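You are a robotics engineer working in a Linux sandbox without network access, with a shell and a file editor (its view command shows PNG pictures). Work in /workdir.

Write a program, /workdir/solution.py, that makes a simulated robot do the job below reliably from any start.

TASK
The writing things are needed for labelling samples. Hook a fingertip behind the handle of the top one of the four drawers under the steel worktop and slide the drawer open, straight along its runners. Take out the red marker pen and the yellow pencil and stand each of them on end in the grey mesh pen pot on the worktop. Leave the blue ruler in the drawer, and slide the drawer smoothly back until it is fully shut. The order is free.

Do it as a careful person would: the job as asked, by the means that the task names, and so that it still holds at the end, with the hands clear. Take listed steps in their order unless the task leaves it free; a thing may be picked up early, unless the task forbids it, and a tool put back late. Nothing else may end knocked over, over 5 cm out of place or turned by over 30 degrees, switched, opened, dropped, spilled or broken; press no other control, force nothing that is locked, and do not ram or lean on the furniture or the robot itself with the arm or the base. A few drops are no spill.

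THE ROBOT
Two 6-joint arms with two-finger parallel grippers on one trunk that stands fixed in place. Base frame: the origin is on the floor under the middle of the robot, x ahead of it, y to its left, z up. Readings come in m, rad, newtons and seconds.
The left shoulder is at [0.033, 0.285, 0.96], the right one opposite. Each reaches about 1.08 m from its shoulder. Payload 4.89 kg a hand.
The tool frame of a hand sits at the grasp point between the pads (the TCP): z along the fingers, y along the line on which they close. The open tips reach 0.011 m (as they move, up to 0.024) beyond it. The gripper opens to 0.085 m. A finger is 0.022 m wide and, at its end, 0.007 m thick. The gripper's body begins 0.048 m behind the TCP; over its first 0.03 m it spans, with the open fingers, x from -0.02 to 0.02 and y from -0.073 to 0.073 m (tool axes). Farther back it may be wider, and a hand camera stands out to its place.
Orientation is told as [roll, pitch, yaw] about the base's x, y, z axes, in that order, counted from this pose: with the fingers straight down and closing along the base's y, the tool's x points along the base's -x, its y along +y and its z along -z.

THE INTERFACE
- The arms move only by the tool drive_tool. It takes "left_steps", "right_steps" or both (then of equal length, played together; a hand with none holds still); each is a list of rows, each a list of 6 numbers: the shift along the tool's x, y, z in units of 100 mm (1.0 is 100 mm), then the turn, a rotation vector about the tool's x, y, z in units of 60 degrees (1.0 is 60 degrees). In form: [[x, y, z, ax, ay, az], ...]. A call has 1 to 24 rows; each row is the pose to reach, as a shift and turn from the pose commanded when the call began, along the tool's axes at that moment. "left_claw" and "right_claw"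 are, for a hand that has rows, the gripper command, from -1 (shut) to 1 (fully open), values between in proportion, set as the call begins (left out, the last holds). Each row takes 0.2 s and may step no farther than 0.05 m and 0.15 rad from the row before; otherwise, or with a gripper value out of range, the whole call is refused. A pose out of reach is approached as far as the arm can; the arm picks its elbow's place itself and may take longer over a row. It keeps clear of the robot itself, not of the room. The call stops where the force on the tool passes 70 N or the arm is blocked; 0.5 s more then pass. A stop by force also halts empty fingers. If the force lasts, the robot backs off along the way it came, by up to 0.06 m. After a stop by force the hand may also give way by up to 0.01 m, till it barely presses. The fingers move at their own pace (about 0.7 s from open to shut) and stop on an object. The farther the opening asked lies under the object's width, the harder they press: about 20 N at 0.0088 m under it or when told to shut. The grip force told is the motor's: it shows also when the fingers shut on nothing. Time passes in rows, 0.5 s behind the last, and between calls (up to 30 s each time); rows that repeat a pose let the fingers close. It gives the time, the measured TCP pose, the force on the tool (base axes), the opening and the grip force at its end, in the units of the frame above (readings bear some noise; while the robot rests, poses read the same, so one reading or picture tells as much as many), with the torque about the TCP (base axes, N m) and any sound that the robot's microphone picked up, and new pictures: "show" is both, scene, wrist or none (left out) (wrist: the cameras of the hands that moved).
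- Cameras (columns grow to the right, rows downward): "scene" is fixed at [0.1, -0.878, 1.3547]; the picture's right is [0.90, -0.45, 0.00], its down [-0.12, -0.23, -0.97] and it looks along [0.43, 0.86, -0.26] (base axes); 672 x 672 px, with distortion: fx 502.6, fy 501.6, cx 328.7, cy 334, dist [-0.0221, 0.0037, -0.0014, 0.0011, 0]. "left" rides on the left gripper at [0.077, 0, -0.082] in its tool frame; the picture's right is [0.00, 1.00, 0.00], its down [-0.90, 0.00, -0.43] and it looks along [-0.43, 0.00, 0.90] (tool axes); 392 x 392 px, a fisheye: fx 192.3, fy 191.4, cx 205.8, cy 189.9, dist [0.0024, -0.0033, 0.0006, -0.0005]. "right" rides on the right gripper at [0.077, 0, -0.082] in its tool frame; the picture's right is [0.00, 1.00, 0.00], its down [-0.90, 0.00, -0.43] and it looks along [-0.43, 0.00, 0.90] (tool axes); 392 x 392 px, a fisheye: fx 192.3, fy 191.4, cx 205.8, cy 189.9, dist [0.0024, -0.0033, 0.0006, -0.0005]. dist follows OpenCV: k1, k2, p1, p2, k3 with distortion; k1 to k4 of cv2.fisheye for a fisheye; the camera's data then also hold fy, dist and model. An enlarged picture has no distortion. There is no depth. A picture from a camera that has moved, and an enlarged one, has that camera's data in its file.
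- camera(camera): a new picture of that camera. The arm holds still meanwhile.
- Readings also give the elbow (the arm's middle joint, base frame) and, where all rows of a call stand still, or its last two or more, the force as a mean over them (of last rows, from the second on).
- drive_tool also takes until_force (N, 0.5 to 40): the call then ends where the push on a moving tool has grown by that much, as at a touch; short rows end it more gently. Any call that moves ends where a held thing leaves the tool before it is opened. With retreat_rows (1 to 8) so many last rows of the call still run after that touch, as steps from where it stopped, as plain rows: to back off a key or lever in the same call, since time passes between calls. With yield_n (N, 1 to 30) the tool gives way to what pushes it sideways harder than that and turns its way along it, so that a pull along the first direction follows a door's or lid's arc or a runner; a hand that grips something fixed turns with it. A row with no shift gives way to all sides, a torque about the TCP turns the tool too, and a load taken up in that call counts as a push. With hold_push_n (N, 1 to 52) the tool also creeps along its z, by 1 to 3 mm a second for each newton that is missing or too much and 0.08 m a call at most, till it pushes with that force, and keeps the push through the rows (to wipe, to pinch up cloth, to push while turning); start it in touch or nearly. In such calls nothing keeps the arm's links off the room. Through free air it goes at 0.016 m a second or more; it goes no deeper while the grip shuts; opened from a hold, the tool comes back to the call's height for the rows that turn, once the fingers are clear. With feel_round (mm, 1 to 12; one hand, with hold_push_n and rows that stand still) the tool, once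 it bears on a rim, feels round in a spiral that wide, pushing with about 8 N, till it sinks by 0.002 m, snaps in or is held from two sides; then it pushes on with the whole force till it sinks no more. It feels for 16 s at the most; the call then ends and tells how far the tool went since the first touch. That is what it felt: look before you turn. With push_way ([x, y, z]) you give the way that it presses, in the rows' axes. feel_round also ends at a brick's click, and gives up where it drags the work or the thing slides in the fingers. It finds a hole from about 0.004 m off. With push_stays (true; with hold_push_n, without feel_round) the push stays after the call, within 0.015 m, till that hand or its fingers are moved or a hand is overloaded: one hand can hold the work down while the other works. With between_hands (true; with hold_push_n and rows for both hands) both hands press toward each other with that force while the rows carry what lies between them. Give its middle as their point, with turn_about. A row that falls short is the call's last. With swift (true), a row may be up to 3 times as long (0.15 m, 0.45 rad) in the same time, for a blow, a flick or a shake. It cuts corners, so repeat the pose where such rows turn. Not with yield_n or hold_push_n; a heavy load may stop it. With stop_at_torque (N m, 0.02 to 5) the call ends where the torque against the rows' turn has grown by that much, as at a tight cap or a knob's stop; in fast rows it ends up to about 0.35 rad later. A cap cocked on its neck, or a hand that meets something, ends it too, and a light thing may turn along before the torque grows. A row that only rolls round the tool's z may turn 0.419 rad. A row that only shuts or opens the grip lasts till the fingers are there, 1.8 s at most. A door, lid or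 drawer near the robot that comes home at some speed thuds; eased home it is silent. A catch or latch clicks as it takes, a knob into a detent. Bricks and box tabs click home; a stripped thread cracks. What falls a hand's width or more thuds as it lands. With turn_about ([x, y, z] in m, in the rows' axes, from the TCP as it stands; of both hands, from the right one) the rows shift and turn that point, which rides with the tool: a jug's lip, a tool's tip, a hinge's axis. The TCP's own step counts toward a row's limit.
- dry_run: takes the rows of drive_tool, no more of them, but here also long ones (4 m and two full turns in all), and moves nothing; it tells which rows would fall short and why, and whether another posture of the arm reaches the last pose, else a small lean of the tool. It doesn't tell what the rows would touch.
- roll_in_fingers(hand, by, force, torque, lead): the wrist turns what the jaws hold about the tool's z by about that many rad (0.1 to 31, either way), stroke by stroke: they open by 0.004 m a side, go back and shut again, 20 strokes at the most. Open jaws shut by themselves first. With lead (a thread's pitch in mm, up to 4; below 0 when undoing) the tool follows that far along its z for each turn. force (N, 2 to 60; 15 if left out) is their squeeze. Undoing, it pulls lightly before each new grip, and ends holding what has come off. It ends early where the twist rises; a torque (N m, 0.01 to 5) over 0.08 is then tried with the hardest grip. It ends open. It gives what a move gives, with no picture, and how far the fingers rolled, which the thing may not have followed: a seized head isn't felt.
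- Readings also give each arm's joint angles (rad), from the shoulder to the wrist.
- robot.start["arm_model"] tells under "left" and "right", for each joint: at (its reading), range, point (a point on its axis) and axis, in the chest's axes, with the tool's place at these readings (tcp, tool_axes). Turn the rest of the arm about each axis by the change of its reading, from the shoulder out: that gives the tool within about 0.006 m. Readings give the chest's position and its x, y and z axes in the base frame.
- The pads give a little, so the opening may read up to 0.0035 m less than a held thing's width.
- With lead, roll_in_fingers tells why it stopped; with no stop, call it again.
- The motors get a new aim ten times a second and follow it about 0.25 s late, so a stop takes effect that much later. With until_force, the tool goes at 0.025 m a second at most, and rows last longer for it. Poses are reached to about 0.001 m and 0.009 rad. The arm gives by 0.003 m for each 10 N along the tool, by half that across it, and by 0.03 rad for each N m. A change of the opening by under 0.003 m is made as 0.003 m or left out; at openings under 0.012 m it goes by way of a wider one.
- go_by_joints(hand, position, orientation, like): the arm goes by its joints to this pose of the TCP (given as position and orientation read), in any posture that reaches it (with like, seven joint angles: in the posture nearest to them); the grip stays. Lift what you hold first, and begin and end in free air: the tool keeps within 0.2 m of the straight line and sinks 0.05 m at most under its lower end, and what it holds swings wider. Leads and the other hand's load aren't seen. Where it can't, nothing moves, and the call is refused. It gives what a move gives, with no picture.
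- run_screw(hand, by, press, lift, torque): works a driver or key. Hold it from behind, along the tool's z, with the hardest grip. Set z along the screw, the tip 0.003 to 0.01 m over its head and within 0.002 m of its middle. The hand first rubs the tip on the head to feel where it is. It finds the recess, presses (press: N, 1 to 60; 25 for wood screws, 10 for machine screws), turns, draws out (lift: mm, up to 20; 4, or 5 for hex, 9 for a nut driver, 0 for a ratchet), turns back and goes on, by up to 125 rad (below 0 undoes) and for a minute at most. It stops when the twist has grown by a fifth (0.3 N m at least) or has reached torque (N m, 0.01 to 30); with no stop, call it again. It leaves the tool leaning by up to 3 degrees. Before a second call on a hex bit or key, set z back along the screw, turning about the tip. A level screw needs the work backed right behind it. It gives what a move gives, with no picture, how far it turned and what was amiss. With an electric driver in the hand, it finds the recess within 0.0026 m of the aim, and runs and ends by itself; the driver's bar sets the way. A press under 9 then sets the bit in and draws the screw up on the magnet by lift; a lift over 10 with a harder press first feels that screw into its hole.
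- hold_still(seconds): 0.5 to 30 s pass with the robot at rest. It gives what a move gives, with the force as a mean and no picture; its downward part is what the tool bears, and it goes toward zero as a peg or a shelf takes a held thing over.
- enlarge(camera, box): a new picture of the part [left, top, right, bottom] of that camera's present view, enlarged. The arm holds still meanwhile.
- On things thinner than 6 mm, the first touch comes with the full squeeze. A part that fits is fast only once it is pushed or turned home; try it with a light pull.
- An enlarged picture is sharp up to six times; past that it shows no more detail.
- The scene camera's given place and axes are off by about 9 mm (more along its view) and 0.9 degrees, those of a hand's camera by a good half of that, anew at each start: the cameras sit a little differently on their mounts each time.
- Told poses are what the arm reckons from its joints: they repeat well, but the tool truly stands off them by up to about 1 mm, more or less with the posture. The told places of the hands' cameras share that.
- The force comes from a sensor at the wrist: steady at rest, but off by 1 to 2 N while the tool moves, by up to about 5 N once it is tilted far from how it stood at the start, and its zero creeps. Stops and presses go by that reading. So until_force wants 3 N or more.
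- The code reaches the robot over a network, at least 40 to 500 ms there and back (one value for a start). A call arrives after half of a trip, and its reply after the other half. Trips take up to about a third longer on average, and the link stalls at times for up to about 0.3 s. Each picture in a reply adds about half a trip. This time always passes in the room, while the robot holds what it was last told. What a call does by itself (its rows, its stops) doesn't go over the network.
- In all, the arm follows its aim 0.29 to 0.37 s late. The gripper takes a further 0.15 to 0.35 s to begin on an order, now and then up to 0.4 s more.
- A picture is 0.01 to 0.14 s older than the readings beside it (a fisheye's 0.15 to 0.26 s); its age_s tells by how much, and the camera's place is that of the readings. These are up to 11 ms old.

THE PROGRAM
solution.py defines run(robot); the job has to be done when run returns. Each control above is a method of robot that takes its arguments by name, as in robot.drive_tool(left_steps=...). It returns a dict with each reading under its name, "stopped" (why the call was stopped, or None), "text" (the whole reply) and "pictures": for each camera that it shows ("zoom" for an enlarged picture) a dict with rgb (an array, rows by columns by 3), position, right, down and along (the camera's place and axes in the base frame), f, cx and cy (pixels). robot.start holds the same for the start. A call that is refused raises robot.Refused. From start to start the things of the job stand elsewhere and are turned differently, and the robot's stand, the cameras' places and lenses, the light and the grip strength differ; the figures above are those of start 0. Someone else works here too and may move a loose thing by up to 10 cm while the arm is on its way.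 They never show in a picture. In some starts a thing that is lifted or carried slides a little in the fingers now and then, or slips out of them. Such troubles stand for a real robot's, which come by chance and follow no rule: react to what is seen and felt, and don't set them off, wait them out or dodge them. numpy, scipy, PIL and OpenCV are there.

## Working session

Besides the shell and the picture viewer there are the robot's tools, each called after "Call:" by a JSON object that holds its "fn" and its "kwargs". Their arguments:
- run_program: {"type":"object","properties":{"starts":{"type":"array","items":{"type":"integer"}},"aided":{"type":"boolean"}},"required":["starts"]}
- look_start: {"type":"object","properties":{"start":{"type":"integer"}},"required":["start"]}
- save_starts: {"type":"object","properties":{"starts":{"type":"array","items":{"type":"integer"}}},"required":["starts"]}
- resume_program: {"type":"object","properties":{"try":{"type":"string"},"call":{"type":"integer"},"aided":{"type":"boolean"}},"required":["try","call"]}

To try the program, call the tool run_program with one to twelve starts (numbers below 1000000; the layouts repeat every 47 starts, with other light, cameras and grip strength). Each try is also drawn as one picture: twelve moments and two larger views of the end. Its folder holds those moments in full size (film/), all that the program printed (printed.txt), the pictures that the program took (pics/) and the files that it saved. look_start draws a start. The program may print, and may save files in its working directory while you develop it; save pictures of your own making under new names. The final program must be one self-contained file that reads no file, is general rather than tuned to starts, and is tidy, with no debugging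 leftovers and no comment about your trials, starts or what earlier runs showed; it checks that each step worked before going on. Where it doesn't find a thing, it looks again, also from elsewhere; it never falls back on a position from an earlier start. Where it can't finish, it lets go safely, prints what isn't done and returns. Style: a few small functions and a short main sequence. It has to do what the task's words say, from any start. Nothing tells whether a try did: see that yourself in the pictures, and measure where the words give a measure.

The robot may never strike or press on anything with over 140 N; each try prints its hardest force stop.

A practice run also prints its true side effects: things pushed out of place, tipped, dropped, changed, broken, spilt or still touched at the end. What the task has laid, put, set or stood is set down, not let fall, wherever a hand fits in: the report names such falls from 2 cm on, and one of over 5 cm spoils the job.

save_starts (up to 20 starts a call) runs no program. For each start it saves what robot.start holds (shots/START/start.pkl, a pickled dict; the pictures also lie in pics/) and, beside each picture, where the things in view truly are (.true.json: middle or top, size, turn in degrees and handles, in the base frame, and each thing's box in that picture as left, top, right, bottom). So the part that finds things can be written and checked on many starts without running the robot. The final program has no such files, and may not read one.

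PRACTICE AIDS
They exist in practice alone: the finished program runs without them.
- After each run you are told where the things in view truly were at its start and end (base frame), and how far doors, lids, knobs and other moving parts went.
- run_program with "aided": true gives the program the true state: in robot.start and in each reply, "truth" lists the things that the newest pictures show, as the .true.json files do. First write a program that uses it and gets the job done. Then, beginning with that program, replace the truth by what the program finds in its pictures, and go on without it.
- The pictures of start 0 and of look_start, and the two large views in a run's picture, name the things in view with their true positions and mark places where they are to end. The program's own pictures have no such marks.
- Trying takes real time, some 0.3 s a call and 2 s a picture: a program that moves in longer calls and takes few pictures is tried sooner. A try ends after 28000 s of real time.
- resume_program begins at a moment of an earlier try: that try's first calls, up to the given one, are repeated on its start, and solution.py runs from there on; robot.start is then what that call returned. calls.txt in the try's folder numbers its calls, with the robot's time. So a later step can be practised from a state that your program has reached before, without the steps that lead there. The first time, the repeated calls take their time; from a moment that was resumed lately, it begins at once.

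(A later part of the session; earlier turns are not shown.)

```bash
cd /workdir && sed -n 480,950p solution.py
```

```text
    corners = [(FRONT - room.opening, -WALL), (0.15, WALL)] if level < BAR_Z else [(0, -0.5), (0.55, 0.3)]
    places = room.to_base(grid(*np.linspace(*corners, 200).T, [level + pen.radius])[:, :, 0])
    tint = sampler(picture, pen.tint)(places)
    tint -= ndimage.median_filter(tint, 21)
    blobs, count = ndimage.label(tint > 0.1)
    strongest = 1 + np.argsort(-ndimage.sum(tint, blobs, np.arange(1, count + 1)))[:4]
    fits = []
    for blob, shift, way in itertools.product(strongest, (-0.035, 0.035), (0, np.pi)):
        middle = places[blobs == blob].mean(0)
        x, y, _ = np.linalg.svd(places[blobs == blob] - middle, full_matrices=False)[2][0]

        def lying(offsets):
            yaw = np.arctan2(y, x) + way + offsets[:, 2]
            along = np.c_[np.cos(yaw), np.sin(yaw), 0 * yaw]
            centre = middle + (shift + offsets[:, :1]) * along + offsets[:, 1:2] * np.cross(UP, along)
            return centre[:, None] + along[:, None] * [[-pen.length / 2], [pen.length / 2]]
        fits.append(fit_pen(picture, pen, lying, [0.035, 0.003, 0.15], (11, 7, 7)))
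    return best_of([fit for fit in fits if fit[0] > 0.65], max)


def pen_in_hand(picture, pose, pen, gripped):
    """The ends (tool's frame) of the held pen, which may have swung down or slid since it was gripped; else None.

    It stays in the plane between the jaws, so every guess is compared with the same strip of the picture.
    """
    def direction(swing):
        pitch = np.radians(pitch_of(gripped) + swing)
        return np.stack([np.cos(pitch), 0 * pitch, np.sin(pitch)], -1)
    pad, eye = gripped[0] * (1, 0, 1) + pen.grip * direction(0), in_tool(pose, picture["position"])[0]
    strip = pad + np.outer(np.arange(0.016, pen.length + 0.02, 0.001), direction(0))
    strip = strip[project(picture, carried(pose, strip))[1] > 2]
    asides = [-pen.radius - 0.006, pen.radius + 0.006, *np.linspace(-0.8, 0.8, 5) * pen.radius]
    tints = sampler(picture, RED, YELLOW)(carried(pose, strip[:, None] + np.outer(asides, (0, 1, 0))))
    seen = np.clip(tints[:, 2:].max(1) - tints[:, :2].mean(1), 0, np.max(pen.colours, 0)[2:]).ravel()
    across_sight = np.cross(strip - eye, (0, 1, 0))

    def match(offsets):
        swing, slide = np.abs(offsets).T
        from_pad = across_sight @ (eye - pad) / (direction(swing) @ across_sight.T)
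        pattern = colours_at(pen, np.where(from_pad > 0, from_pad + pen.grip - slide[:, None], -1))
        likeness = unit(pattern.reshape(len(offsets), -1) + 1e-9) @ seen / np.sqrt(seen @ seen + 1)
        return likeness - 0.001 * swing - 3.5 * slide
    offset, score = best_offset(match, [105, 0.03], (61, 9))
    swing, slide = np.abs(offset)
    return pad + np.outer(np.array([0, pen.length]) + slide - pen.grip, direction(swing)) if score > 0.45 else None


def pen_in_pot(picture, pen, pot):
    """The ends of the pen, if it stands on the pot's floor and rises through its mouth; else None."""
    def standing(offsets):
        aside = offsets.reshape(-1, 2, 2)
        aside = aside / np.maximum(1, np.linalg.norm(aside, axis=2, keepdims=True) / (POT_RADIUS - pen.radius))
        foot, mouth = (pot + np.c_[aside[:, k], np.full(len(aside), z)] for k, z in enumerate((POT_FLOOR, POT_HEIGHT)))
        return np.stack([foot, foot + pen.length * unit(mouth - foot)], 1)
    fits = [fit_pen(picture, way, standing, [0.035] * 4, (9, 5, 5)) for way in (pen, mirrored(pen))]
    return best_of([fit for fit in fits if fit[0] > 0.4], max)


# ---------------------------------------------------------------- looking round

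def locate_cabinet(arms):
    """Find the drawers roughly from afar, if need be from other places, and then exactly from close by."""
    pictures, nothing = [arm.corrected(arm.robot.start) for arm in arms], Room((3.0, 0.0), 0.0)
    for slope, aside, ahead in ((55, 0.25, 0.3), (45, 0.4, 0.0), (60, 0.2, 0.6), (35, 0.3, 0.15)):
        rough = find_cabinet(pictures)
        if rough is not None:
            take_turn(arms, None, rough)
            picture = look_at(arms, rough, rough.to_base([0, 0, 0.85]), (slope, 45, 35), 0.32)
            room = picture and fit_cabinet(picture, rough)
            if room:
                return room
        for arm in arms:
            arm.travel(rough or nothing, make_pose([0.42, aside * arm.sign, 1.27], [ahead, 0, -1], [-1, 0, 0]))
        pictures = [arm.picture() for arm in arms]
    raise Trouble("the drawers were not found")


def locate_pot(arms, room, swivel=0):
    """Look for the pot, first where it last stood, and return a picture that shows it."""
    views = [(room.to_base([0.2, aside, 0.95]), 0.42) for aside in (-0.24, -0.05, -0.4, 0.15)]
    if room.pot is not None:
        views.insert(0, (room.pot + 0.08 * UP, 0.27))
    for target, distance in views:
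        picture = look_at(arms, room, target, (45, 35, 25), distance, swivel)
        pot = picture and find_pot(picture, target, 0.75 * distance)
        if pot is not None:
            room.pot = pot
            return picture
    raise Trouble("the pot was not found")


def locate_pen(arms, room, pen):
    """The ends of the pen, looked for all over the drawer and then, in case it fell there, on the worktop."""
    views = [(room.drawer_middle(), (75, 65, 55), 0.40)]
    views += [(room.to_base([-0.03, aside, FLOOR_Z]), (50, 40, 60), 0.32) for aside in (0.1, -0.1)]
    views += [(room.to_base([0.2, aside, WORKTOP_Z]), (60, 50, 40), 0.40) for aside in (0.0, -0.3)]
    for target, slopes, distance in views:
        picture = look_at(arms, room, target, slopes, distance)
        ends = picture and find_pen(picture, room, pen, target[2])
        if ends is not None:
            return ends
    raise Trouble("it was not found")


# ---------------------------------------------------------------- the drawer

def hook_pose(room, out, gap, facing, off=0.0065, depth=0.016):
    """One fingertip lies behind the bar, `off` from its axis and `depth` past it; under the worktop it leans more."""
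    z = turn(room.left, -np.interp(out, [0.05, 0.2], [45, 20])) @ -UP
    behind = np.cross(z, room.left)
    position = room.to_base([-out, 0, BAR_Z]) + behind * (off - gap / 2) + z * (depth - fingertip(gap))
    return make_pose(position, z, facing * room.left)


def plan_pull(arms, room, gap):
    """The longest pull (arm, facing, places of the drawer) that the robot's own beam and joints allow, or None."""
    for out in np.arange(TRAVEL, room.opening + 0.025, -0.01):
        places = room.opening + (out - room.opening) * (1 - np.cos(np.linspace(0, np.pi, 24))) / 2
        options = []
        for arm, facing in itertools.product(arms, (1, -1)):
            path = [hook_pose(room, place, gap, facing, depth=depth) for depth in (0.016, -0.1) for place in places]
            clearance, slack = arm.assess(room, np.array(path), gap, drawer=False)
            if clearance > 0.003 and slack > 0.05 and room.to_base([-out, 0, 0])[0] > BEAM_X + gap + 0.025:
                options.append((slack, (arm, facing, places)))
        if options:
            return best_of(options, max)
    return None


def pull_drawer(arms, room, gap, plan):
    """Hook the handle with the fingers this far apart and pull; True if the drawer still drags at the end."""
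    arm, facing, places = plan
    above, near, behind = (hook_pose(room, room.opening, gap, facing, 0.012, depth) for depth in (-0.07, -0.015, 0.016))
    take_turn(arms, arm, room)
    if not arm.travel(room, above, gap=gap):
        return False
    if not (arm.move([near]) and arm.move([behind], step=0.004, until_force=6)):
        arm.move([above])
        return False
    arm.move([hook_pose(room, place, gap, facing) for place in places], step=0.045)
    drag = arm.reading("wrist_force") @ room.inward
    room.opening = places[-1] - (arm.pose - hook_pose(room, places[-1], gap, facing))[:3, 3] @ room.inward
    arm.move([hook_pose(room, room.opening, gap, facing, 0.011, depth) for depth in (0.016, -0.11)], step=0.02)
    return drag - arm.reading("wrist_force") @ room.inward > 2


def open_drawer(arms, room):
    """Pull the drawer as far out as there is room for, at the last with the fingers nearer together."""
    for _ in range(3):
        plans = ((gap, plan_pull(arms, room, gap)) for gap in (OPEN, 0.035))
        if all(pull_drawer(arms, room, gap, plan) for gap, plan in plans if plan) and room.opening > 0.2:
            return
        if room.opening > 0:
            shut_drawer(arms, room)
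    raise Trouble("the drawer did not come along")


def push_pose(room, out, depth=0.014):
    """The side of the shut fingers lies against the bar, the drawer being `out`."""
    z = turn(room.left, -np.interp(out, [0.05, 0.2], [32, 18])) @ -UP
    position = room.to_base([-out, 0, BAR_Z]) - np.cross(z, room.left) * (BAR_RADIUS + 0.011)
    return make_pose(position + z * (depth - fingertip(0)), z, -room.inward)


def shut_drawer(arms, room):
    """Push the drawer in, easing off toward the end, till it stands against its stop."""
    for choice in (max, max, min, max):
        start = room.opening + 0.014
        places = 0.02 + max(start - 0.02, 0) * (1 + np.cos(np.linspace(0.12, np.pi - 0.25, 24))) / 2
        push = [push_pose(room, place) for place in places]
        above = push_pose(room, start, depth=-0.10)
        ease = [np.multiply(arm.assess(room, np.array([above] + push), 0, drawer=False), (20, 1)).min() for arm in arms]
        arm = best_of(zip(ease, arms), choice)
        take_turn(arms, arm, room)
        if not (arm.travel(room, above, gap=0) and arm.move([push_pose(room, start)], step=0.02)):
            continue
        if arm.move(push, step=0.045):
            arm.feel(push_pose(room, -0.012), force=10)
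        room.opening = max(0.0, (push_pose(room, 0) - arm.pose)[:3, 3] @ room.inward)
        at_stop = arm.reply["stopped"] and room.opening < 0.008
        arm.move([push_pose(room, room.opening + 0.03), push_pose(room, room.opening + 0.05, depth=-0.12)])
        if at_stop:
            room.opening = 0.0
            return
    raise Trouble("the drawer was not felt at its stop")


# ---------------------------------------------------------------- the pens

def pen_balls(pen, ends):
    """The pen as balls (x, y, z, radius) between its two ends."""
    along = unit(ends[1] - ends[0]) * pen.radius
    return np.c_[np.linspace(ends[0] + along, ends[1] - along, 7), [pen.radius] * 7]


def grasp_pose(pen, ends, pitch, roll):
    """The grip near the pen's first end, with the tips just off the ground, and how far they pass its axis."""
    along = unit(ends[1] - ends[0])
    pose = make_pose(ends[0] + pen.grip * along, -UP, along)
    pose[:3, :3] = pose[:3, :3] @ turn([1, 0, 0], roll) @ turn([0, 1, 0], pitch)
    drop = np.abs(pose[2, :3]) @ [0.011, pen.jaws / 2 + 0.007, fingertip(pen.jaws)]
    back = (drop + 0.001 - pen.radius) / -pose[2, 2]
    return backed(pose, back), fingertip(pen.jaws) + 0.011 * np.tan(np.radians(abs(pitch))) - back


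def lift_path(room, grasp, ends):
    """Up and, out of the drawer, first away from its walls and from under the worktop."""
    place = room.to_cabinet(np.vstack([ends, grasp[:3, 3]]))
    away = np.zeros(3)
    if place[0, 2] < WORKTOP_Z:
        away[0] = min(0, -0.03 - place[:, 0].max()) + max(0, FRONT + 0.02 - room.opening - place[:, 0].min())
        away[1] = min(0, WALL - 0.03 - place[:, 1].max()) + max(0, 0.03 - WALL - place[:, 1].min())
    raised = shifted(grasp, 0.028 * UP + room.axes @ away)
    return [grasp, shifted(grasp, 0.028 * UP), raised, shifted(raised, max(0.95 - place[0, 2], 0.04) * UP)]


def stand_pose(held, foot, heading, lean):
    """The pose that stands the held pen with its lower end at `foot`, leaning toward the heading."""
    sideways = np.cross(UP, heading)
    down = turn(sideways, lean) @ -UP
    pose = make_pose(foot, np.cross(down, sideways), down)
    pose[:3, :3] = pose[:3, :3] @ turn([0, 1, 0], pitch_of(held))
    return shifted(pose, -pose[:3, :3] @ held[1])


def stand_path(room, pen, held, heading, lean, spot=0.0):
    """Poses from which the pot is seen beside the pen, over the pot, down in it, and drawn back from it."""
    slant = np.tan(np.radians(lean))
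    foot = room.pot + spot + (POT_FLOOR + pen.radius * abs(slant)) * UP - heading * POT_HEIGHT / 2 * slant
    down = stand_pose(held, foot, heading, lean)
    sight = view_pose(room.pot + (room.pot_top - 0.045) * UP + 0.08 * np.cross(UP, heading), heading, 45, 0.27)
    return [sight, shifted(down, (room.pot_top + 0.016) * UP), down, backed(down, 0.08)]


def plan_stand(arm, room, pen, held):
    """The best (cost, heading, lean) with which this arm can stand the held pen in the pot, or None."""
    outward = unit((room.pot - arm.shoulder) * (1, 1, 0))
    options = []
    for swivel, lean in itertools.product((0, -20, 20), (-6, 0, 5, 12, 18)):
        heading = turn(UP, swivel) @ outward
        path = np.array(stand_path(room, pen, held, heading, lean))
        clearance, slack = arm.assess(room, path, pen.jaws, pot=False)
        if clearance > 0.008 and slack > 0:
            slope = np.degrees(np.arcsin(-path[2, 2, 2]))
            cost = abs(lean - pen.lean) / 10 + abs(swivel) / 60 + max(0, 20 - slope) / 15
            options.append((cost + max(0, 0.03 - clearance) * 60 + max(0, 0.4 - slack) * 5, heading, lean))
    return min(options, key=lambda option: option[0], default=None)


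def grasp_options(arms, room, pen, ends, missed=()):
    """Ways (cost, (arm, ends in order, pitch, roll)) to take the pen, away from places where it was missed."""
    options = []
    for arm, pitch in itertools.product(arms, pen.pitches):
        stand = plan_stand(arm, room, pen, in_tool(grasp_pose(pen, ends, pitch, 0)[0], ends))
        for turned, roll in itertools.product((ends, ends[::-1]), (0, -4, 4, -8, 8, -14, 14)):
            grasp, bite = grasp_pose(pen, turned, pitch, roll)
            misses = sum(np.linalg.norm(turned[0] - place) < 0.02 for place in missed)
            if bite < 0.2 * pen.radius or misses > 1:
                continue
            down = arm.assess(room, path_through([backed(grasp, 0.10), grasp], 0.015), pen.jaws)
            up = arm.assess(room, path_through(lift_path(room, grasp, turned), 0.02), 2 * pen.radius)
            clearance, slack = np.minimum(down, up)
            if clearance > 0.003 and slack > 0:
                cost = (abs(pitch) / 10 + abs(roll) / 3) * PENCIL.radius / pen.radius + 2 * misses
                cost += max(0, 0.012 - clearance) * 300 + max(0, 0.4 - slack) * 5
                options.append((cost + (stand[0] if stand else 20), (arm, turned, pitch, roll)))
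    return options


def nudge_pose(edge, toward, lean, facing):
    """The shut fingers lean `toward` a side, and the lowest edge of their tips is at `edge`."""
    z = turn(np.cross(UP, toward), lean) @ -UP
    lowest = 0.011 * np.cross(np.cross(UP, toward), -z)
    return make_pose(edge - lowest - fingertip(0) * z, z, facing * toward)


def plan_nudge(arms, room, pen, ends):
    """The best (arm, poses) to draw the pen toward the drawer's middle, sideways or lengthwise; or None."""
    middle = room.drawer_middle() if ends[0, 2] < WORKTOP_Z else room.to_base([0.15, 0, 0])
    home = unit((middle - ends.mean(0)) * (1, 1, 0))
    near, far = sorted(ends, key=lambda end: -end @ home)
    along = unit(near - far)
    sideways = unit(home - along * (home @ along))
    holds = list(itertools.product([sideways], (0.25, 0.5, 0.75), (0.016, 0.008, 0, -0.005, -0.011, -0.017, -0.022)))
    holds += [(along, part, -pen.radius) for part in (0.07, 0.15, 0.25)]
    options = []
    for arm, (way, part, behind), lean, facing in itertools.product(arms, holds, (12, 25, 40, 52, 62), (1, -1)):
        edge = near + part * (far - near) - pen.radius * UP - (pen.radius + behind) * way
        down = nudge_pose(edge, unit(way + 2 * unit((middle - edge) * (1, 1, 0))), lean, facing)
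        over, drawn = shifted(down, (2 * pen.radius + 0.006) * UP), shifted(down, 0.08 * way)
        poses = [backed(over, 0.09), over, down, drawn, backed(shifted(drawn, 0.01 * UP), 0.12)]
        clearance, slack = arm.assess(room, path_through(poses, 0.02), 0)
        if clearance > 0.003 and slack > 0.05:
            cost = lean / 30 - 150 * behind + abs(part - 0.5) - 8 * way @ home - 5 * min(slack, 0.4)
            options.append((cost, (arm, poses)))
    return best_of(options)


def nudge_pen(arms, room, pen, ends):
    """Draw a pen that can't be gripped where it lies into the open, with the fingertips behind it or on it."""
    plan = plan_nudge(arms, room, pen, ends)
    if plan is None:
        raise Trouble("it lies out of reach")
    arm, (above, over, down, drawn, clear) = plan
    take_turn(arms, arm, room)
    if arm.travel(room, above, gap=0):
        if arm.move([over], step=0.005, until_force=4):
            arm.feel(shifted(down, -0.002 * UP))
            arm.move([shifted(pose, max(0.002, arm.pose[2, 3] - down[2, 3] - 0.001) * UP) for pose in (down, drawn)],
                     step=0.004, until_force=15)
        arm.move([backed(shifted(arm.pose, 0.01 * UP), 0.12)])


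def take_pen(arms, room, pen, plan):
    """Go over the pen, look once more, grip and lift it. Returns it and its ends in the tool's frame, or None."""
    arm, ends, pitch, roll = plan
    level, leeway = (FLOOR_Z, 0.004) if ends[0, 2] < WORKTOP_Z else (WORKTOP_Z, 0.009)  # up there it may lie on cloth
    take_turn(arms, arm, room)
    if not arm.travel(room, backed(grasp_pose(pen, ends, pitch, roll)[0], 0.10), gap=pen.jaws):
        return None
    seen = find_pen(arm.picture(), room, pen, level)
    if seen is not None and (seen[1] - seen[0]) @ (ends[1] - ends[0]) < 0:
        pen, seen = mirrored(pen), seen[::-1]
    if seen is None or np.linalg.norm(seen - ends, axis=1).max() > 0.015:
        return None
    grasp = grasp_pose(pen, seen, pitch, roll)[0]
    if arm.move([backed(grasp, 0.06), backed(grasp, 0.025)], step=0.02):
        arm.feel(backed(grasp, -0.004))
    if arm.pose[2, 3] > grasp[2, 3] + leeway:
        arm.move([backed(grasp, 0.10)])
        return None
    arm.move([shifted(arm.pose, 0.001 * UP)])
    arm.jaws(0)
    gripped, lift = in_tool(arm.pose, seen), lift_path(room, arm.pose, seen)[1:]
    if not arm.move(lift, step=0.02):
        arm.move([pose for pose in lift[:-1] if pose[2, 3] > arm.pose[2, 3] - 0.005] + lift[-1:], step=0.02)
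    return (pen, gripped) if arm.holds() else None


def firmly_held(arm, picture, pen, gripped, leeway=0.045):
    """The pen's ends in the tool's frame, if it still sits about as it was gripped; else None."""
    held = pen_in_hand(picture, arm.pose, pen, gripped) if arm.holds() else None
    return held if held is not None and np.linalg.norm(held - gripped, axis=1).max() < leeway else None


def free_spot(picture, room, heading):
    """The offset from the pot's middle that keeps farthest from the marker, if that stands there."""
    marker = pen_in_pot(picture, MARKER, room.pot) if room.pot_top > POT_HEIGHT else None
    if marker is None:
        return np.zeros(3)
    spots = [0.021 * np.sin(angle) * np.cross(UP, heading) + 0.012 * np.cos(angle) * heading
             for angle in np.radians(range(0, 360, 30))]
    return max(spots, key=lambda spot: np.linalg.norm((np.linspace(*marker) - room.pot - spot)[:, :2], axis=1).min())


def stand_pen(arm, room, pen, gripped):
    """Carry the held pen to the pot, lower it to the floor there and, if pen and pot are as they should be, let go."""
    held, lowered = firmly_held(arm, arm.picture(), pen, gripped, leeway=0.02), False
    for _ in range(4):
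        plan = held is not None and plan_stand(arm, room, pen, held)
        if not plan or not arm.travel(room, stand_path(room, pen, held, *plan[1:])[0], pen_balls(pen, held)):
            return
        picture = arm.picture()
        pot, held = find_pot(picture, room.pot, 0.14), firmly_held(arm, picture, pen, gripped)
        if pot is None or held is None:
            return
        moved, room.pot = np.linalg.norm(pot - room.pot) > 0.03, pot
        aim = *plan[1:], free_spot(picture, room, plan[1])
        if moved or not arm.travel(room, stand_path(room, pen, held, *aim)[1], pen_balls(pen, held)):
            continue
        held = firmly_held(arm, arm.picture(), pen, gripped)
        if held is None:
            return
        _, over, down, _ = stand_path(room, pen, held, *aim)
        arm.move([over], step=0.01)
        arm.feel(shifted(down, -0.006 * UP), step=0.005)
        landed = arm.pose[2, 3] < down[2, 3] + 0.015 and (lowered or mesh_in_view(arm.picture(), pot))
        if landed or not arm.holds():
            arm.jaws(pen.jaws)
            arm.move([backed(arm.pose, 0.08)], step=0.01)
            return
        lowered = True
        arm.move([over], step=0.02)


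def lay_paths(arms, arm, room, pen, held):
    """Ways to lay the held pen in the drawer, the best for a new grip first; one that hangs swings flat as it lands."""
    pitch = np.clip(pitch_of(held), 0, 35)
    droop = np.radians(pitch_of(held) - pitch)
    options = []
    for aside, yaw in itertools.product((0, -0.08, 0.08), range(0, 360, 45)):
        along = turn(UP, yaw) @ room.inward
        ends = room.drawer_middle() + aside * room.left + pen.radius * UP + np.outer((-0.5, 0.5), pen.length * along)
        down = grasp_pose(pen, ends, pitch, 0)[0]
        near = shifted(down, pen.length * (along * (1 - np.cos(droop)) + np.sin(droop) * UP) + 0.025 * UP)
        poses = [shifted(near, 0.1 * UP), near, down]
        clearance, slack = arm.assess(room, path_through([*poses, backed(down, 0.1)]), pen.jaws)
        if clearance > 0.005 and slack > 0:
            regrasp = min((cost for cost, _ in grasp_options(arms, room, pen, ends)), default=30)
            options.append((regrasp + 5 * abs(aside) - 50 * min(clearance, 0.02) - 5 * min(slack, 0.4), poses))
    return [poses for _, poses in sorted(options, key=lambda option: option[0])]


def let_go(arm, pen):
    arm.jaws(pen.jaws)
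    arm.move([backed(arm.pose, 0.1)], step=0.02)


def lay_pen(arms, arm, room, pen, gripped):
    """Lay a held pen down to take it up anew: in the open part of the drawer, or else on what lies right under it."""
    held = pen_in_hand(arm.picture(), arm.pose, pen, gripped)
    held = gripped if held is None else held
    for above, near, down in lay_paths(arms, arm, room, pen, held):
        if arm.holds() and arm.travel(room, above, pen_balls(pen, held)):
            arm.move([near], step=0.02)
            arm.feel(down, force=5, step=0.005)
            let_go(arm, pen)
    if arm.holds():
        arm.feel(shifted(arm.pose, (FLOOR_Z - arm.pose[2, 3]) * UP), force=5, step=0.005)
        if not arm.reply["stopped"]:
            raise Trouble("it could not be laid down")
        let_go(arm, pen)


def pot_pen(arms, room, pen):
    """Bring one pen into the pot, starting over whenever it is missed, slips or sits badly."""
    missed = []
    for _ in range(10):
        ends = locate_pen(arms, room, pen)
        plan = best_of(grasp_options(arms, room, pen, ends, missed))
        if plan is None:
            nudge_pen(arms, room, pen, ends)
            continue
        arm, hold = plan[0], take_pen(arms, room, pen, plan)
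        if hold is None:
            missed.append(plan[1][0])
            continue
        stand_pen(arm, room, *hold)
        if arm.holds():
            lay_pen(arms, arm, room, *hold)
            locate_pot(arms, room)
        elif any(pen_in_pot(locate_pot(arms, room, swivel), pen, room.pot) is not None for swivel in (0, -25)):
            room.pot_top = max(room.pot_top, pen.length + 0.005)
            return
    raise Trouble("it got away too often")


# ---------------------------------------------------------------- the job

def attempt(name, step, arms, *args):
    """Do a step and return its result, or True if it has none; if it fails, say what isn't done and return None."""
    try:
        if any(arm.holds() for arm in arms):
            raise Trouble("a hand is not free")
        return step(arms, *args) or True
    except (Trouble, arms[0].robot.Refused) as trouble:
        print(f"Not done: {name} ({trouble}).")
        return None


def run(robot):
    arms = [Arm(robot, "left"), Arm(robot, "right")]
    job = "opening the drawer and standing the pens in the pot"
    room = attempt(job, locate_cabinet, arms)
    if room is None:
        return
    if attempt(job, locate_pot, arms, room) and attempt(job, open_drawer, arms, room):
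        for pen in (MARKER, PENCIL):
            attempt(f"standing the {pen.name} in the pot", pot_pen, arms, room, pen)
        attempt("shutting the drawer", shut_drawer, arms, room)
    attempt("moving the hands clear", take_turn, arms, None, room)
```

Call:
{"fn": "run_program", "kwargs": {"starts": [340,341,342,343,344,345,346,347,348,349,350,351], "aided": false}}

```text
start 340: the program ran to its end; ended at 298 s after 113 calls; force stops 0; side effects: none; picture: runs/027_start340/film.png
truly, at the start (base frame, m): top sink unit drawer middle [0.825, -0.086, 0.787], slid to 0.0 (shut 0.0, open 0.475); pen pot middle [0.931, -0.244, 0.959], turned 99.0 degrees
truly, at the end (base frame, m): top sink unit drawer middle [0.825, -0.086, 0.787], slid to -0.0 (shut 0.0, open 0.475); marker pen middle [0.945, -0.245, 0.979], turned 8.0 degrees; pen pot middle [0.931, -0.244, 0.959], turned 99.0 degrees; pencil middle [0.945, -0.231, 0.987], turned 8.0 degrees
truly, parts that move: top sink unit drawer slides from 0 (shut) to 475 (open) mm: 0 at the start, 0 to 353.1 on the way, -0 at the end; second sink unit drawer slides from 0 (shut) to 475 (open) mm: 0 at the start, 0 to 0 on the way, 0 at the end; third sink unit drawer slides from 0 (shut) to 475 (open) mm: 0 at the start, 0 to 0 on the way, 0 at the end

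start 341: the program ran to its end; ended at 256 s after 92 calls; force stops 0; side effects: none; picture: runs/027_start341/film.png
truly, at the start (base frame, m): top sink unit drawer middle [1.025, 0.014, 0.787], slid to 0.0 (shut 0.0, open 0.475); pen pot middle [1.068, -0.151, 0.959], turned 166.0 degrees
truly, at the end (base frame, m): top sink unit drawer middle [1.025, 0.014, 0.787], slid to -0.0 (shut 0.0, open 0.475); marker pen middle [1.084, -0.148, 0.98], turned 17.0 degrees; pen pot middle [1.068, -0.151, 0.959], turned 166.0 degrees; pencil middle [1.078, -0.137, 0.986], turned 30.0 degrees
truly, parts that move: top sink unit drawer slides from 0 (shut) to 475 (open) mm: 0 at the start, 0 to 460.9 on the way, -0 at the end; second sink unit drawer slides from 0 (shut) to 475 (open) mm: 0 at the start, 0 to 0 on the way, 0 at the end; third sink unit drawer slides from 0 (shut) to 475 (open) mm: 0 at the start, 0 to 0 on the way, 0 at the end

start 342: the program ran to its end; ended at 228 s after 90 calls; force stops 0; side effects: none; picture: runs/027_start342/film.png
truly, at the start (base frame, m): top sink unit drawer middle [0.925, 0.014, 0.787], slid to 0.0 (shut 0.0, open 0.475); pen pot middle [0.728, -0.194, 0.959], turned 162.0 degrees
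truly, at the end (base frame, m): top sink unit drawer middle [0.925, 0.014, 0.787], slid to -0.0 (shut 0.0, open 0.475); marker pen middle [0.74, -0.207, 0.98], turned 135.0 degrees; pen pot middle [0.728, -0.194, 0.959], turned 163.0 degrees; pencil middle [0.743, -0.196, 0.985], turned 168.0 degrees
truly, parts that move: top sink unit drawer slides from 0 (shut) to 475 (open) mm: 0 at the start, 0 to 450.6 on the way, -0 at the end; second sink unit drawer slides from 0 (shut) to 475 (open) mm: 0 at the start, 0 to 0 on the way, 0 at the end; third sink unit drawer slides from 0 (shut) to 475 (open) mm: 0 at the start, 0 to 0 on the way, 0 at the end

start 343: the program ran to its end; ended at 237 s after 94 calls; force stops 0; side effects: none; picture: runs/027_start343/film.png
truly, at the start (base frame, m): top sink unit drawer middle [0.975, 0.164, 0.787], slid to 0.0 (shut 0.0, open 0.475); pen pot middle [0.946, -0.076, 0.959], turned -53.0 degrees
truly, at the end (base frame, m): top sink unit drawer middle [0.975, 0.164, 0.787], slid to -0.0 (shut 0.0, open 0.475); marker pen middle [0.961, -0.08, 0.979], turned 156.0 degrees; pen pot middle [0.946, -0.076, 0.959], turned -53.0 degrees; pencil middle [0.956, -0.093, 0.986], turned 158.0 degrees
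truly, parts that move: top sink unit drawer slides from 0 (shut) to 475 (open) mm: 0 at the start, 0 to 466.4 on the way, -0 at the end; second sink unit drawer slides from 0 (shut) to 475 (open) mm: 0 at the start, 0 to 0 on the way, 0 at the end; third sink unit drawer slides from 0 (shut) to 475 (open) mm: 0 at the start, 0 to 0 on the way, 0 at the end

start 344: the program ran to its end; ended at 191 s after 83 calls; force stops 0; side effects: none; picture: runs/027_start344/film.png
truly, at the start (base frame, m): top sink unit drawer middle [0.947, -0.149, 0.787], slid to 0.0 (shut 0.0, open 0.475); pen pot middle [0.666, -0.327, 0.959], turned -69.0 degrees
truly, at the end (base frame, m): top sink unit drawer middle [0.947, -0.149, 0.787], slid to -0.0 (shut 0.0, open 0.475); marker pen middle [0.674, -0.342, 0.98], turned -58.0 degrees; pen pot middle [0.666, -0.327, 0.959], turned -68.0 degrees; pencil middle [0.683, -0.333, 0.987], turned -48.0 degrees; tap spout middle [0.635, -0.779, 1.182], turned to 0.0 degrees (shut 0.0, open 60.0)
truly, parts that move: top sink unit drawer slides from 0 (shut) to 475 (open) mm: 0 at the start, 0 to 460.9 on the way, -0 at the end; tap spout turns from 0 (shut) to 60 (open) degrees: 0 at the start, 0 to 0 on the way, 0 at the end; second sink unit drawer slides from 0 (shut) to 475 (open) mm: 0 at the start, 0 to 0 on the way, 0 at the end; third sink unit drawer slides from 0 (shut) to 475 (open) mm: 0 at the start, 0 to 0 on the way, 0 at the end

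start 345: the program ran to its end; ended at 219 s after 84 calls; force stops 0; side effects: none; picture: runs/027_start345/film.png
truly, at the start (base frame, m): top sink unit drawer middle [1.088, -0.078, 0.787], slid to 0.0 (shut 0.0, open 0.475); pen pot middle [0.955, -0.305, 0.959], turned 98.0 degrees
truly, at the end (base frame, m): top sink unit drawer middle [1.088, -0.078, 0.787], slid to -0.0 (shut 0.0, open 0.475); marker pen middle [0.969, -0.305, 0.979], turned 7.0 degrees; pen pot middle [0.955, -0.305, 0.959], turned 98.0 degrees; pencil middle [0.966, -0.291, 0.986], turned 23.0 degrees; tap spout middle [0.777, -0.709, 1.182], turned to 0.0 degrees (shut 0.0, open 60.0)
truly, parts that move: top sink unit drawer slides from 0 (shut) to 475 (open) mm: 0 at the start, 0 to 459.8 on the way, -0 at the end; tap spout turns from 0 (shut) to 60 (open) degrees: 0 at the start, 0 to 0 on the way, 0 at the end; second sink unit drawer slides from 0 (shut) to 475 (open) mm: 0 at the start, 0 to 0 on the way, 0 at the end; third sink unit drawer slides from 0 (shut) to 475 (open) mm: 0 at the start, 0 to 0 on the way, 0 at the end

start 346: the program ran to its end; ended at 203 s after 77 calls; force stops 0; side effects: none; picture: runs/027_start346/film.png
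truly, at the start (base frame, m): top sink unit drawer middle [1.125, 0.114, 0.787], slid to 0.0 (shut 0.0, open 0.475); pen pot middle [1.009, -0.209, 0.959], turned -128.0 degrees
truly, at the end (base frame, m): top sink unit drawer middle [1.125, 0.114, 0.787], slid to -0.0 (shut 0.0, open 0.475); marker pen middle [0.99, -0.216, 0.981], turned 25.0 degrees; pen pot middle [1.009, -0.209, 0.959], turned -128.0 degrees; pencil middle [1.025, -0.213, 0.986], turned -30.0 degrees
truly, parts that move: top sink unit drawer slides from 0 (shut) to 475 (open) mm: 0 at the start, 0 to 462.6 on the way, -0 at the end; second sink unit drawer slides from 0 (shut) to 475 (open) mm: 0 at the start, 0 to 0 on the way, 0 at the end; third sink unit drawer slides from 0 (shut) to 475 (open) mm: 0 at the start, 0 to 0 on the way, 0 at the end

start 347: the program ran to its end; ended at 265 s after 92 calls; force stops 0; side effects: none; picture: runs/027_start347/film.png
truly, at the start (base frame, m): top sink unit drawer middle [0.925, 0.114, 0.787], slid to 0.0 (shut 0.0, open 0.475); pen pot middle [0.73, -0.262, 0.959], turned 26.0 degrees
truly, at the end (base frame, m): top sink unit drawer middle [0.925, 0.114, 0.787], slid to -0.0 (shut 0.0, open 0.475); marker pen middle [0.747, -0.258, 0.98], turned -167.0 degrees; pen pot middle [0.73, -0.262, 0.959], turned 26.0 degrees; pencil middle [0.743, -0.271, 0.985], turned 164.0 degrees
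truly, parts that move: top sink unit drawer slides from 0 (shut) to 475 (open) mm: 0 at the start, 0 to 452.8 on the way, -0 at the end; second sink unit drawer slides from 0 (shut) to 475 (open) mm: 0 at the start, 0 to 0 on the way, 0 at the end; third sink unit drawer slides from 0 (shut) to 475 (open) mm: 0 at the start, 0 to 0 on the way, 0 at the end

start 348: the program ran to its end; ended at 219 s after 92 calls; force stops 0; side effects: none; picture: runs/027_start348/film.png
truly, at the start (base frame, m): top sink unit drawer middle [0.925, 0.114, 0.787], slid to 0.0 (shut 0.0, open 0.475); pen pot middle [0.786, -0.083, 0.959], turned -94.0 degrees
truly, at the end (base frame, m): top sink unit drawer middle [0.925, 0.114, 0.787], slid to -0.0 (shut 0.0, open 0.475); marker pen middle [0.802, -0.093, 0.98], turned 148.0 degrees; pen pot middle [0.786, -0.083, 0.959], turned -94.0 degrees; pencil middle [0.807, -0.082, 0.988], turned -38.0 degrees
truly, parts that move: top sink unit drawer slides from 0 (shut) to 475 (open) mm: 0 at the start, 0 to 453 on the way, -0 at the end; second sink unit drawer slides from 0 (shut) to 475 (open) mm: 0 at the start, 0 to 0 on the way, 0 at the end; third sink unit drawer slides from 0 (shut) to 475 (open) mm: 0 at the start, 0 to 0 on the way, 0 at the end

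start 349: the program ran to its end; ended at 282 s after 97 calls; force stops 0; side effects: none; picture: runs/027_start349/film.png
truly, at the start (base frame, m): top sink unit drawer middle [0.975, 0.164, 0.787], slid to 0.0 (shut 0.0, open 0.475); pen pot middle [0.903, -0.164, 0.959], turned 81.0 degrees
truly, at the end (base frame, m): top sink unit drawer middle [0.975, 0.164, 0.787], slid to -0.0 (shut 0.0, open 0.475); marker pen middle [0.917, -0.174, 0.98], turned 143.0 degrees; pen pot middle [0.903, -0.164, 0.959], turned 81.0 degrees; pencil middle [0.92, -0.164, 0.986], turned -12.0 degrees
truly, parts that move: top sink unit drawer slides from 0 (shut) to 475 (open) mm: 0 at the start, 0 to 443.7 on the way, -0 at the end; second sink unit drawer slides from 0 (shut) to 475 (open) mm: 0 at the start, 0 to 0 on the way, 0 at the end; third sink unit drawer slides from 0 (shut) to 475 (open) mm: 0 at the start, 0 to 0 on the way, 0 at the end

start 350: the program ran to its end; ended at 242 s after 98 calls; force stops 0; side effects: none; picture: runs/027_start350/film.png
truly, at the start (base frame, m): top sink unit drawer middle [0.925, 0.114, 0.787], slid to 0.0 (shut 0.0, open 0.475); pen pot middle [1.004, -0.131, 0.959], turned -105.0 degrees
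truly, at the end (base frame, m): top sink unit drawer middle [0.925, 0.114, 0.787], slid to -0.0 (shut 0.0, open 0.475); marker pen middle [1.02, -0.126, 0.979], turned -163.0 degrees; pen pot middle [1.004, -0.131, 0.959], turned -105.0 degrees; pencil middle [1.017, -0.115, 0.988], turned 16.0 degrees
truly, parts that move: top sink unit drawer slides from 0 (shut) to 475 (open) mm: 0 at the start, 0 to 454.4 on the way, -0 at the end; second sink unit drawer slides from 0 (shut) to 475 (open) mm: 0 at the start, 0 to 0 on the way, 0 at the end; third sink unit drawer slides from 0 (shut) to 475 (open) mm: 0 at the start, 0 to 0 on the way, 0 at the end; tap spout turns from 0 (shut) to 60 (open) degrees: 0 at the start, 0 to 0 on the way, 0 at the end

start 351: the program ran to its end; ended at 201 s after 84 calls; force stops 0; side effects: none; picture: runs/027_start351/film.png
truly, at the start (base frame, m): top sink unit drawer middle [0.975, 0.064, 0.787], slid to 0.0 (shut 0.0, open 0.475); pen pot middle [0.805, -0.159, 0.959], turned -170.0 degrees
truly, at the end (base frame, m): top sink unit drawer middle [0.975, 0.064, 0.787], slid to -0.0 (shut 0.0, open 0.475); marker pen middle [0.821, -0.163, 0.979], turned 157.0 degrees; pen pot middle [0.805, -0.159, 0.959], turned -170.0 degrees; pencil middle [0.813, -0.175, 0.985], turned 145.0 degrees
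truly, parts that move: top sink unit drawer slides from 0 (shut) to 475 (open) mm: 0 at the start, 0 to 442.1 on the way, -0 at the end; second sink unit drawer slides from 0 (shut) to 475 (open) mm: 0 at the start, 0 to 0 on the way, 0 at the end; third sink unit drawer slides from 0 (shut) to 475 (open) mm: 0 at the start, 0 to 0 on the way, 0 at the end
```

```bash
cd /workdir && for d in runs/027_start3*; do echo "$d: $(wc -c < $d/printed.txt) $(head -c 200 $d/printed.txt)"; done; ls runs/027_start340; sed -n 1,200p runs/027_start340/calls.txt | cut -c1-150 | head -120
```

```text
runs/027_start340: 0 
runs/027_start341: 0 
runs/027_start342: 0 
runs/027_start343: 0 
runs/027_start344: 0 
runs/027_start345: 0 
runs/027_start346: 0 
runs/027_start347: 0 
runs/027_start348: 0 
runs/027_start349: 0 
runs/027_start350: 0 
runs/027_start351: 0 
calls.txt
film
film.png
pics
printed.txt
solution.py
1 6.8 s drive_tool
2 10.6 s drive_tool
3 13.9 s drive_tool
4 17.1 s drive_tool
5 18.2 s hold_still
6 18.3 s camera
7 21.8 s drive_tool
8 24.9 s drive_tool
9 28.1 s drive_tool
10 29.2 s hold_still
11 29.3 s camera
12 33.2 s drive_tool
13 36.8 s drive_tool
14 40.4 s drive_tool
15 41.5 s drive_tool
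16 43.8 s drive_tool
17 49.4 s drive_tool
18 51.7 s drive_tool
19 54.4 s drive_tool
20 55.6 s drive_tool
21 57.9 s drive_tool
22 63.5 s drive_tool
23 65.8 s drive_tool
24 71.0 s drive_tool
25 72.1 s hold_still
26 72.2 s camera
27 81.4 s drive_tool
28 86.0 s drive_tool
29 89.7 s drive_tool
30 94.6 s drive_tool
31 96.2 s drive_tool
32 102.1 s drive_tool
33 103.2 s hold_still
34 103.4 s camera
35 108.8 s drive_tool
36 111.9 s drive_tool
37 117.5 s drive_tool
38 118.6 s hold_still
39 118.7 s camera
40 122.2 s drive_tool
41 126.0 s drive_tool
42 127.0 s drive_tool
43 129.1 s drive_tool
44 132.2 s drive_tool
45 133.4 s hold_still
46 133.5 s camera
47 137.1 s drive_tool
48 138.3 s hold_still
49 138.4 s camera
50 140.7 s drive_tool
51 141.8 s hold_still
52 141.9 s camera
53 143.0 s drive_tool
54 148.7 s drive_tool
55 149.8 s hold_still
56 149.9 s camera
57 152.1 s drive_tool
58 154.5 s drive_tool
59 157.6 s drive_tool
60 158.8 s hold_still
61 158.9 s camera
62 163.8 s drive_tool
63 164.9 s hold_still
64 165.1 s camera
65 171.7 s drive_tool
66 176.0 s drive_tool
67 179.4 s drive_tool
68 183.9 s drive_tool
69 186.5 s drive_tool
70 191.7 s drive_tool
71 193.2 s drive_tool
72 198.6 s drive_tool
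73 199.7 s hold_still
74 199.8 s camera
75 204.0 s drive_tool
76 207.2 s drive_tool
77 211.7 s drive_tool
78 215.2 s drive_tool
79 216.4 s hold_still
80 216.5 s camera
81 219.2 s drive_tool
82 222.9 s drive_tool
83 223.9 s drive_tool
84 226.0 s drive_tool
85 229.6 s drive_tool
86 230.7 s hold_still
87 230.8 s camera
88 234.7 s drive_tool
89 238.4 s drive_tool
90 239.5 s hold_still
91 239.7 s camera
92 242.6 s drive_tool
93 243.7 s hold_still
94 243.8 s camera
95 244.9 s drive_tool
96 249.0 s drive_tool
97 253.1 s drive_tool
98 254.2 s hold_still
99 254.3 s camera
100 256.5 s drive_tool
101 258.9 s drive_tool
102 262.0 s drive_tool
103 263.1 s hold_still
104 263.2 s camera
105 268.7 s drive_tool
106 273.5 s drive_tool
107 277.0 s drive_tool
108 278.9 s drive_tool
109 284.5 s drive_tool
110 288.6 s drive_tool
111 290.6 s drive_tool
112 294.1 s drive_tool
113 297.4 s drive_tool
```

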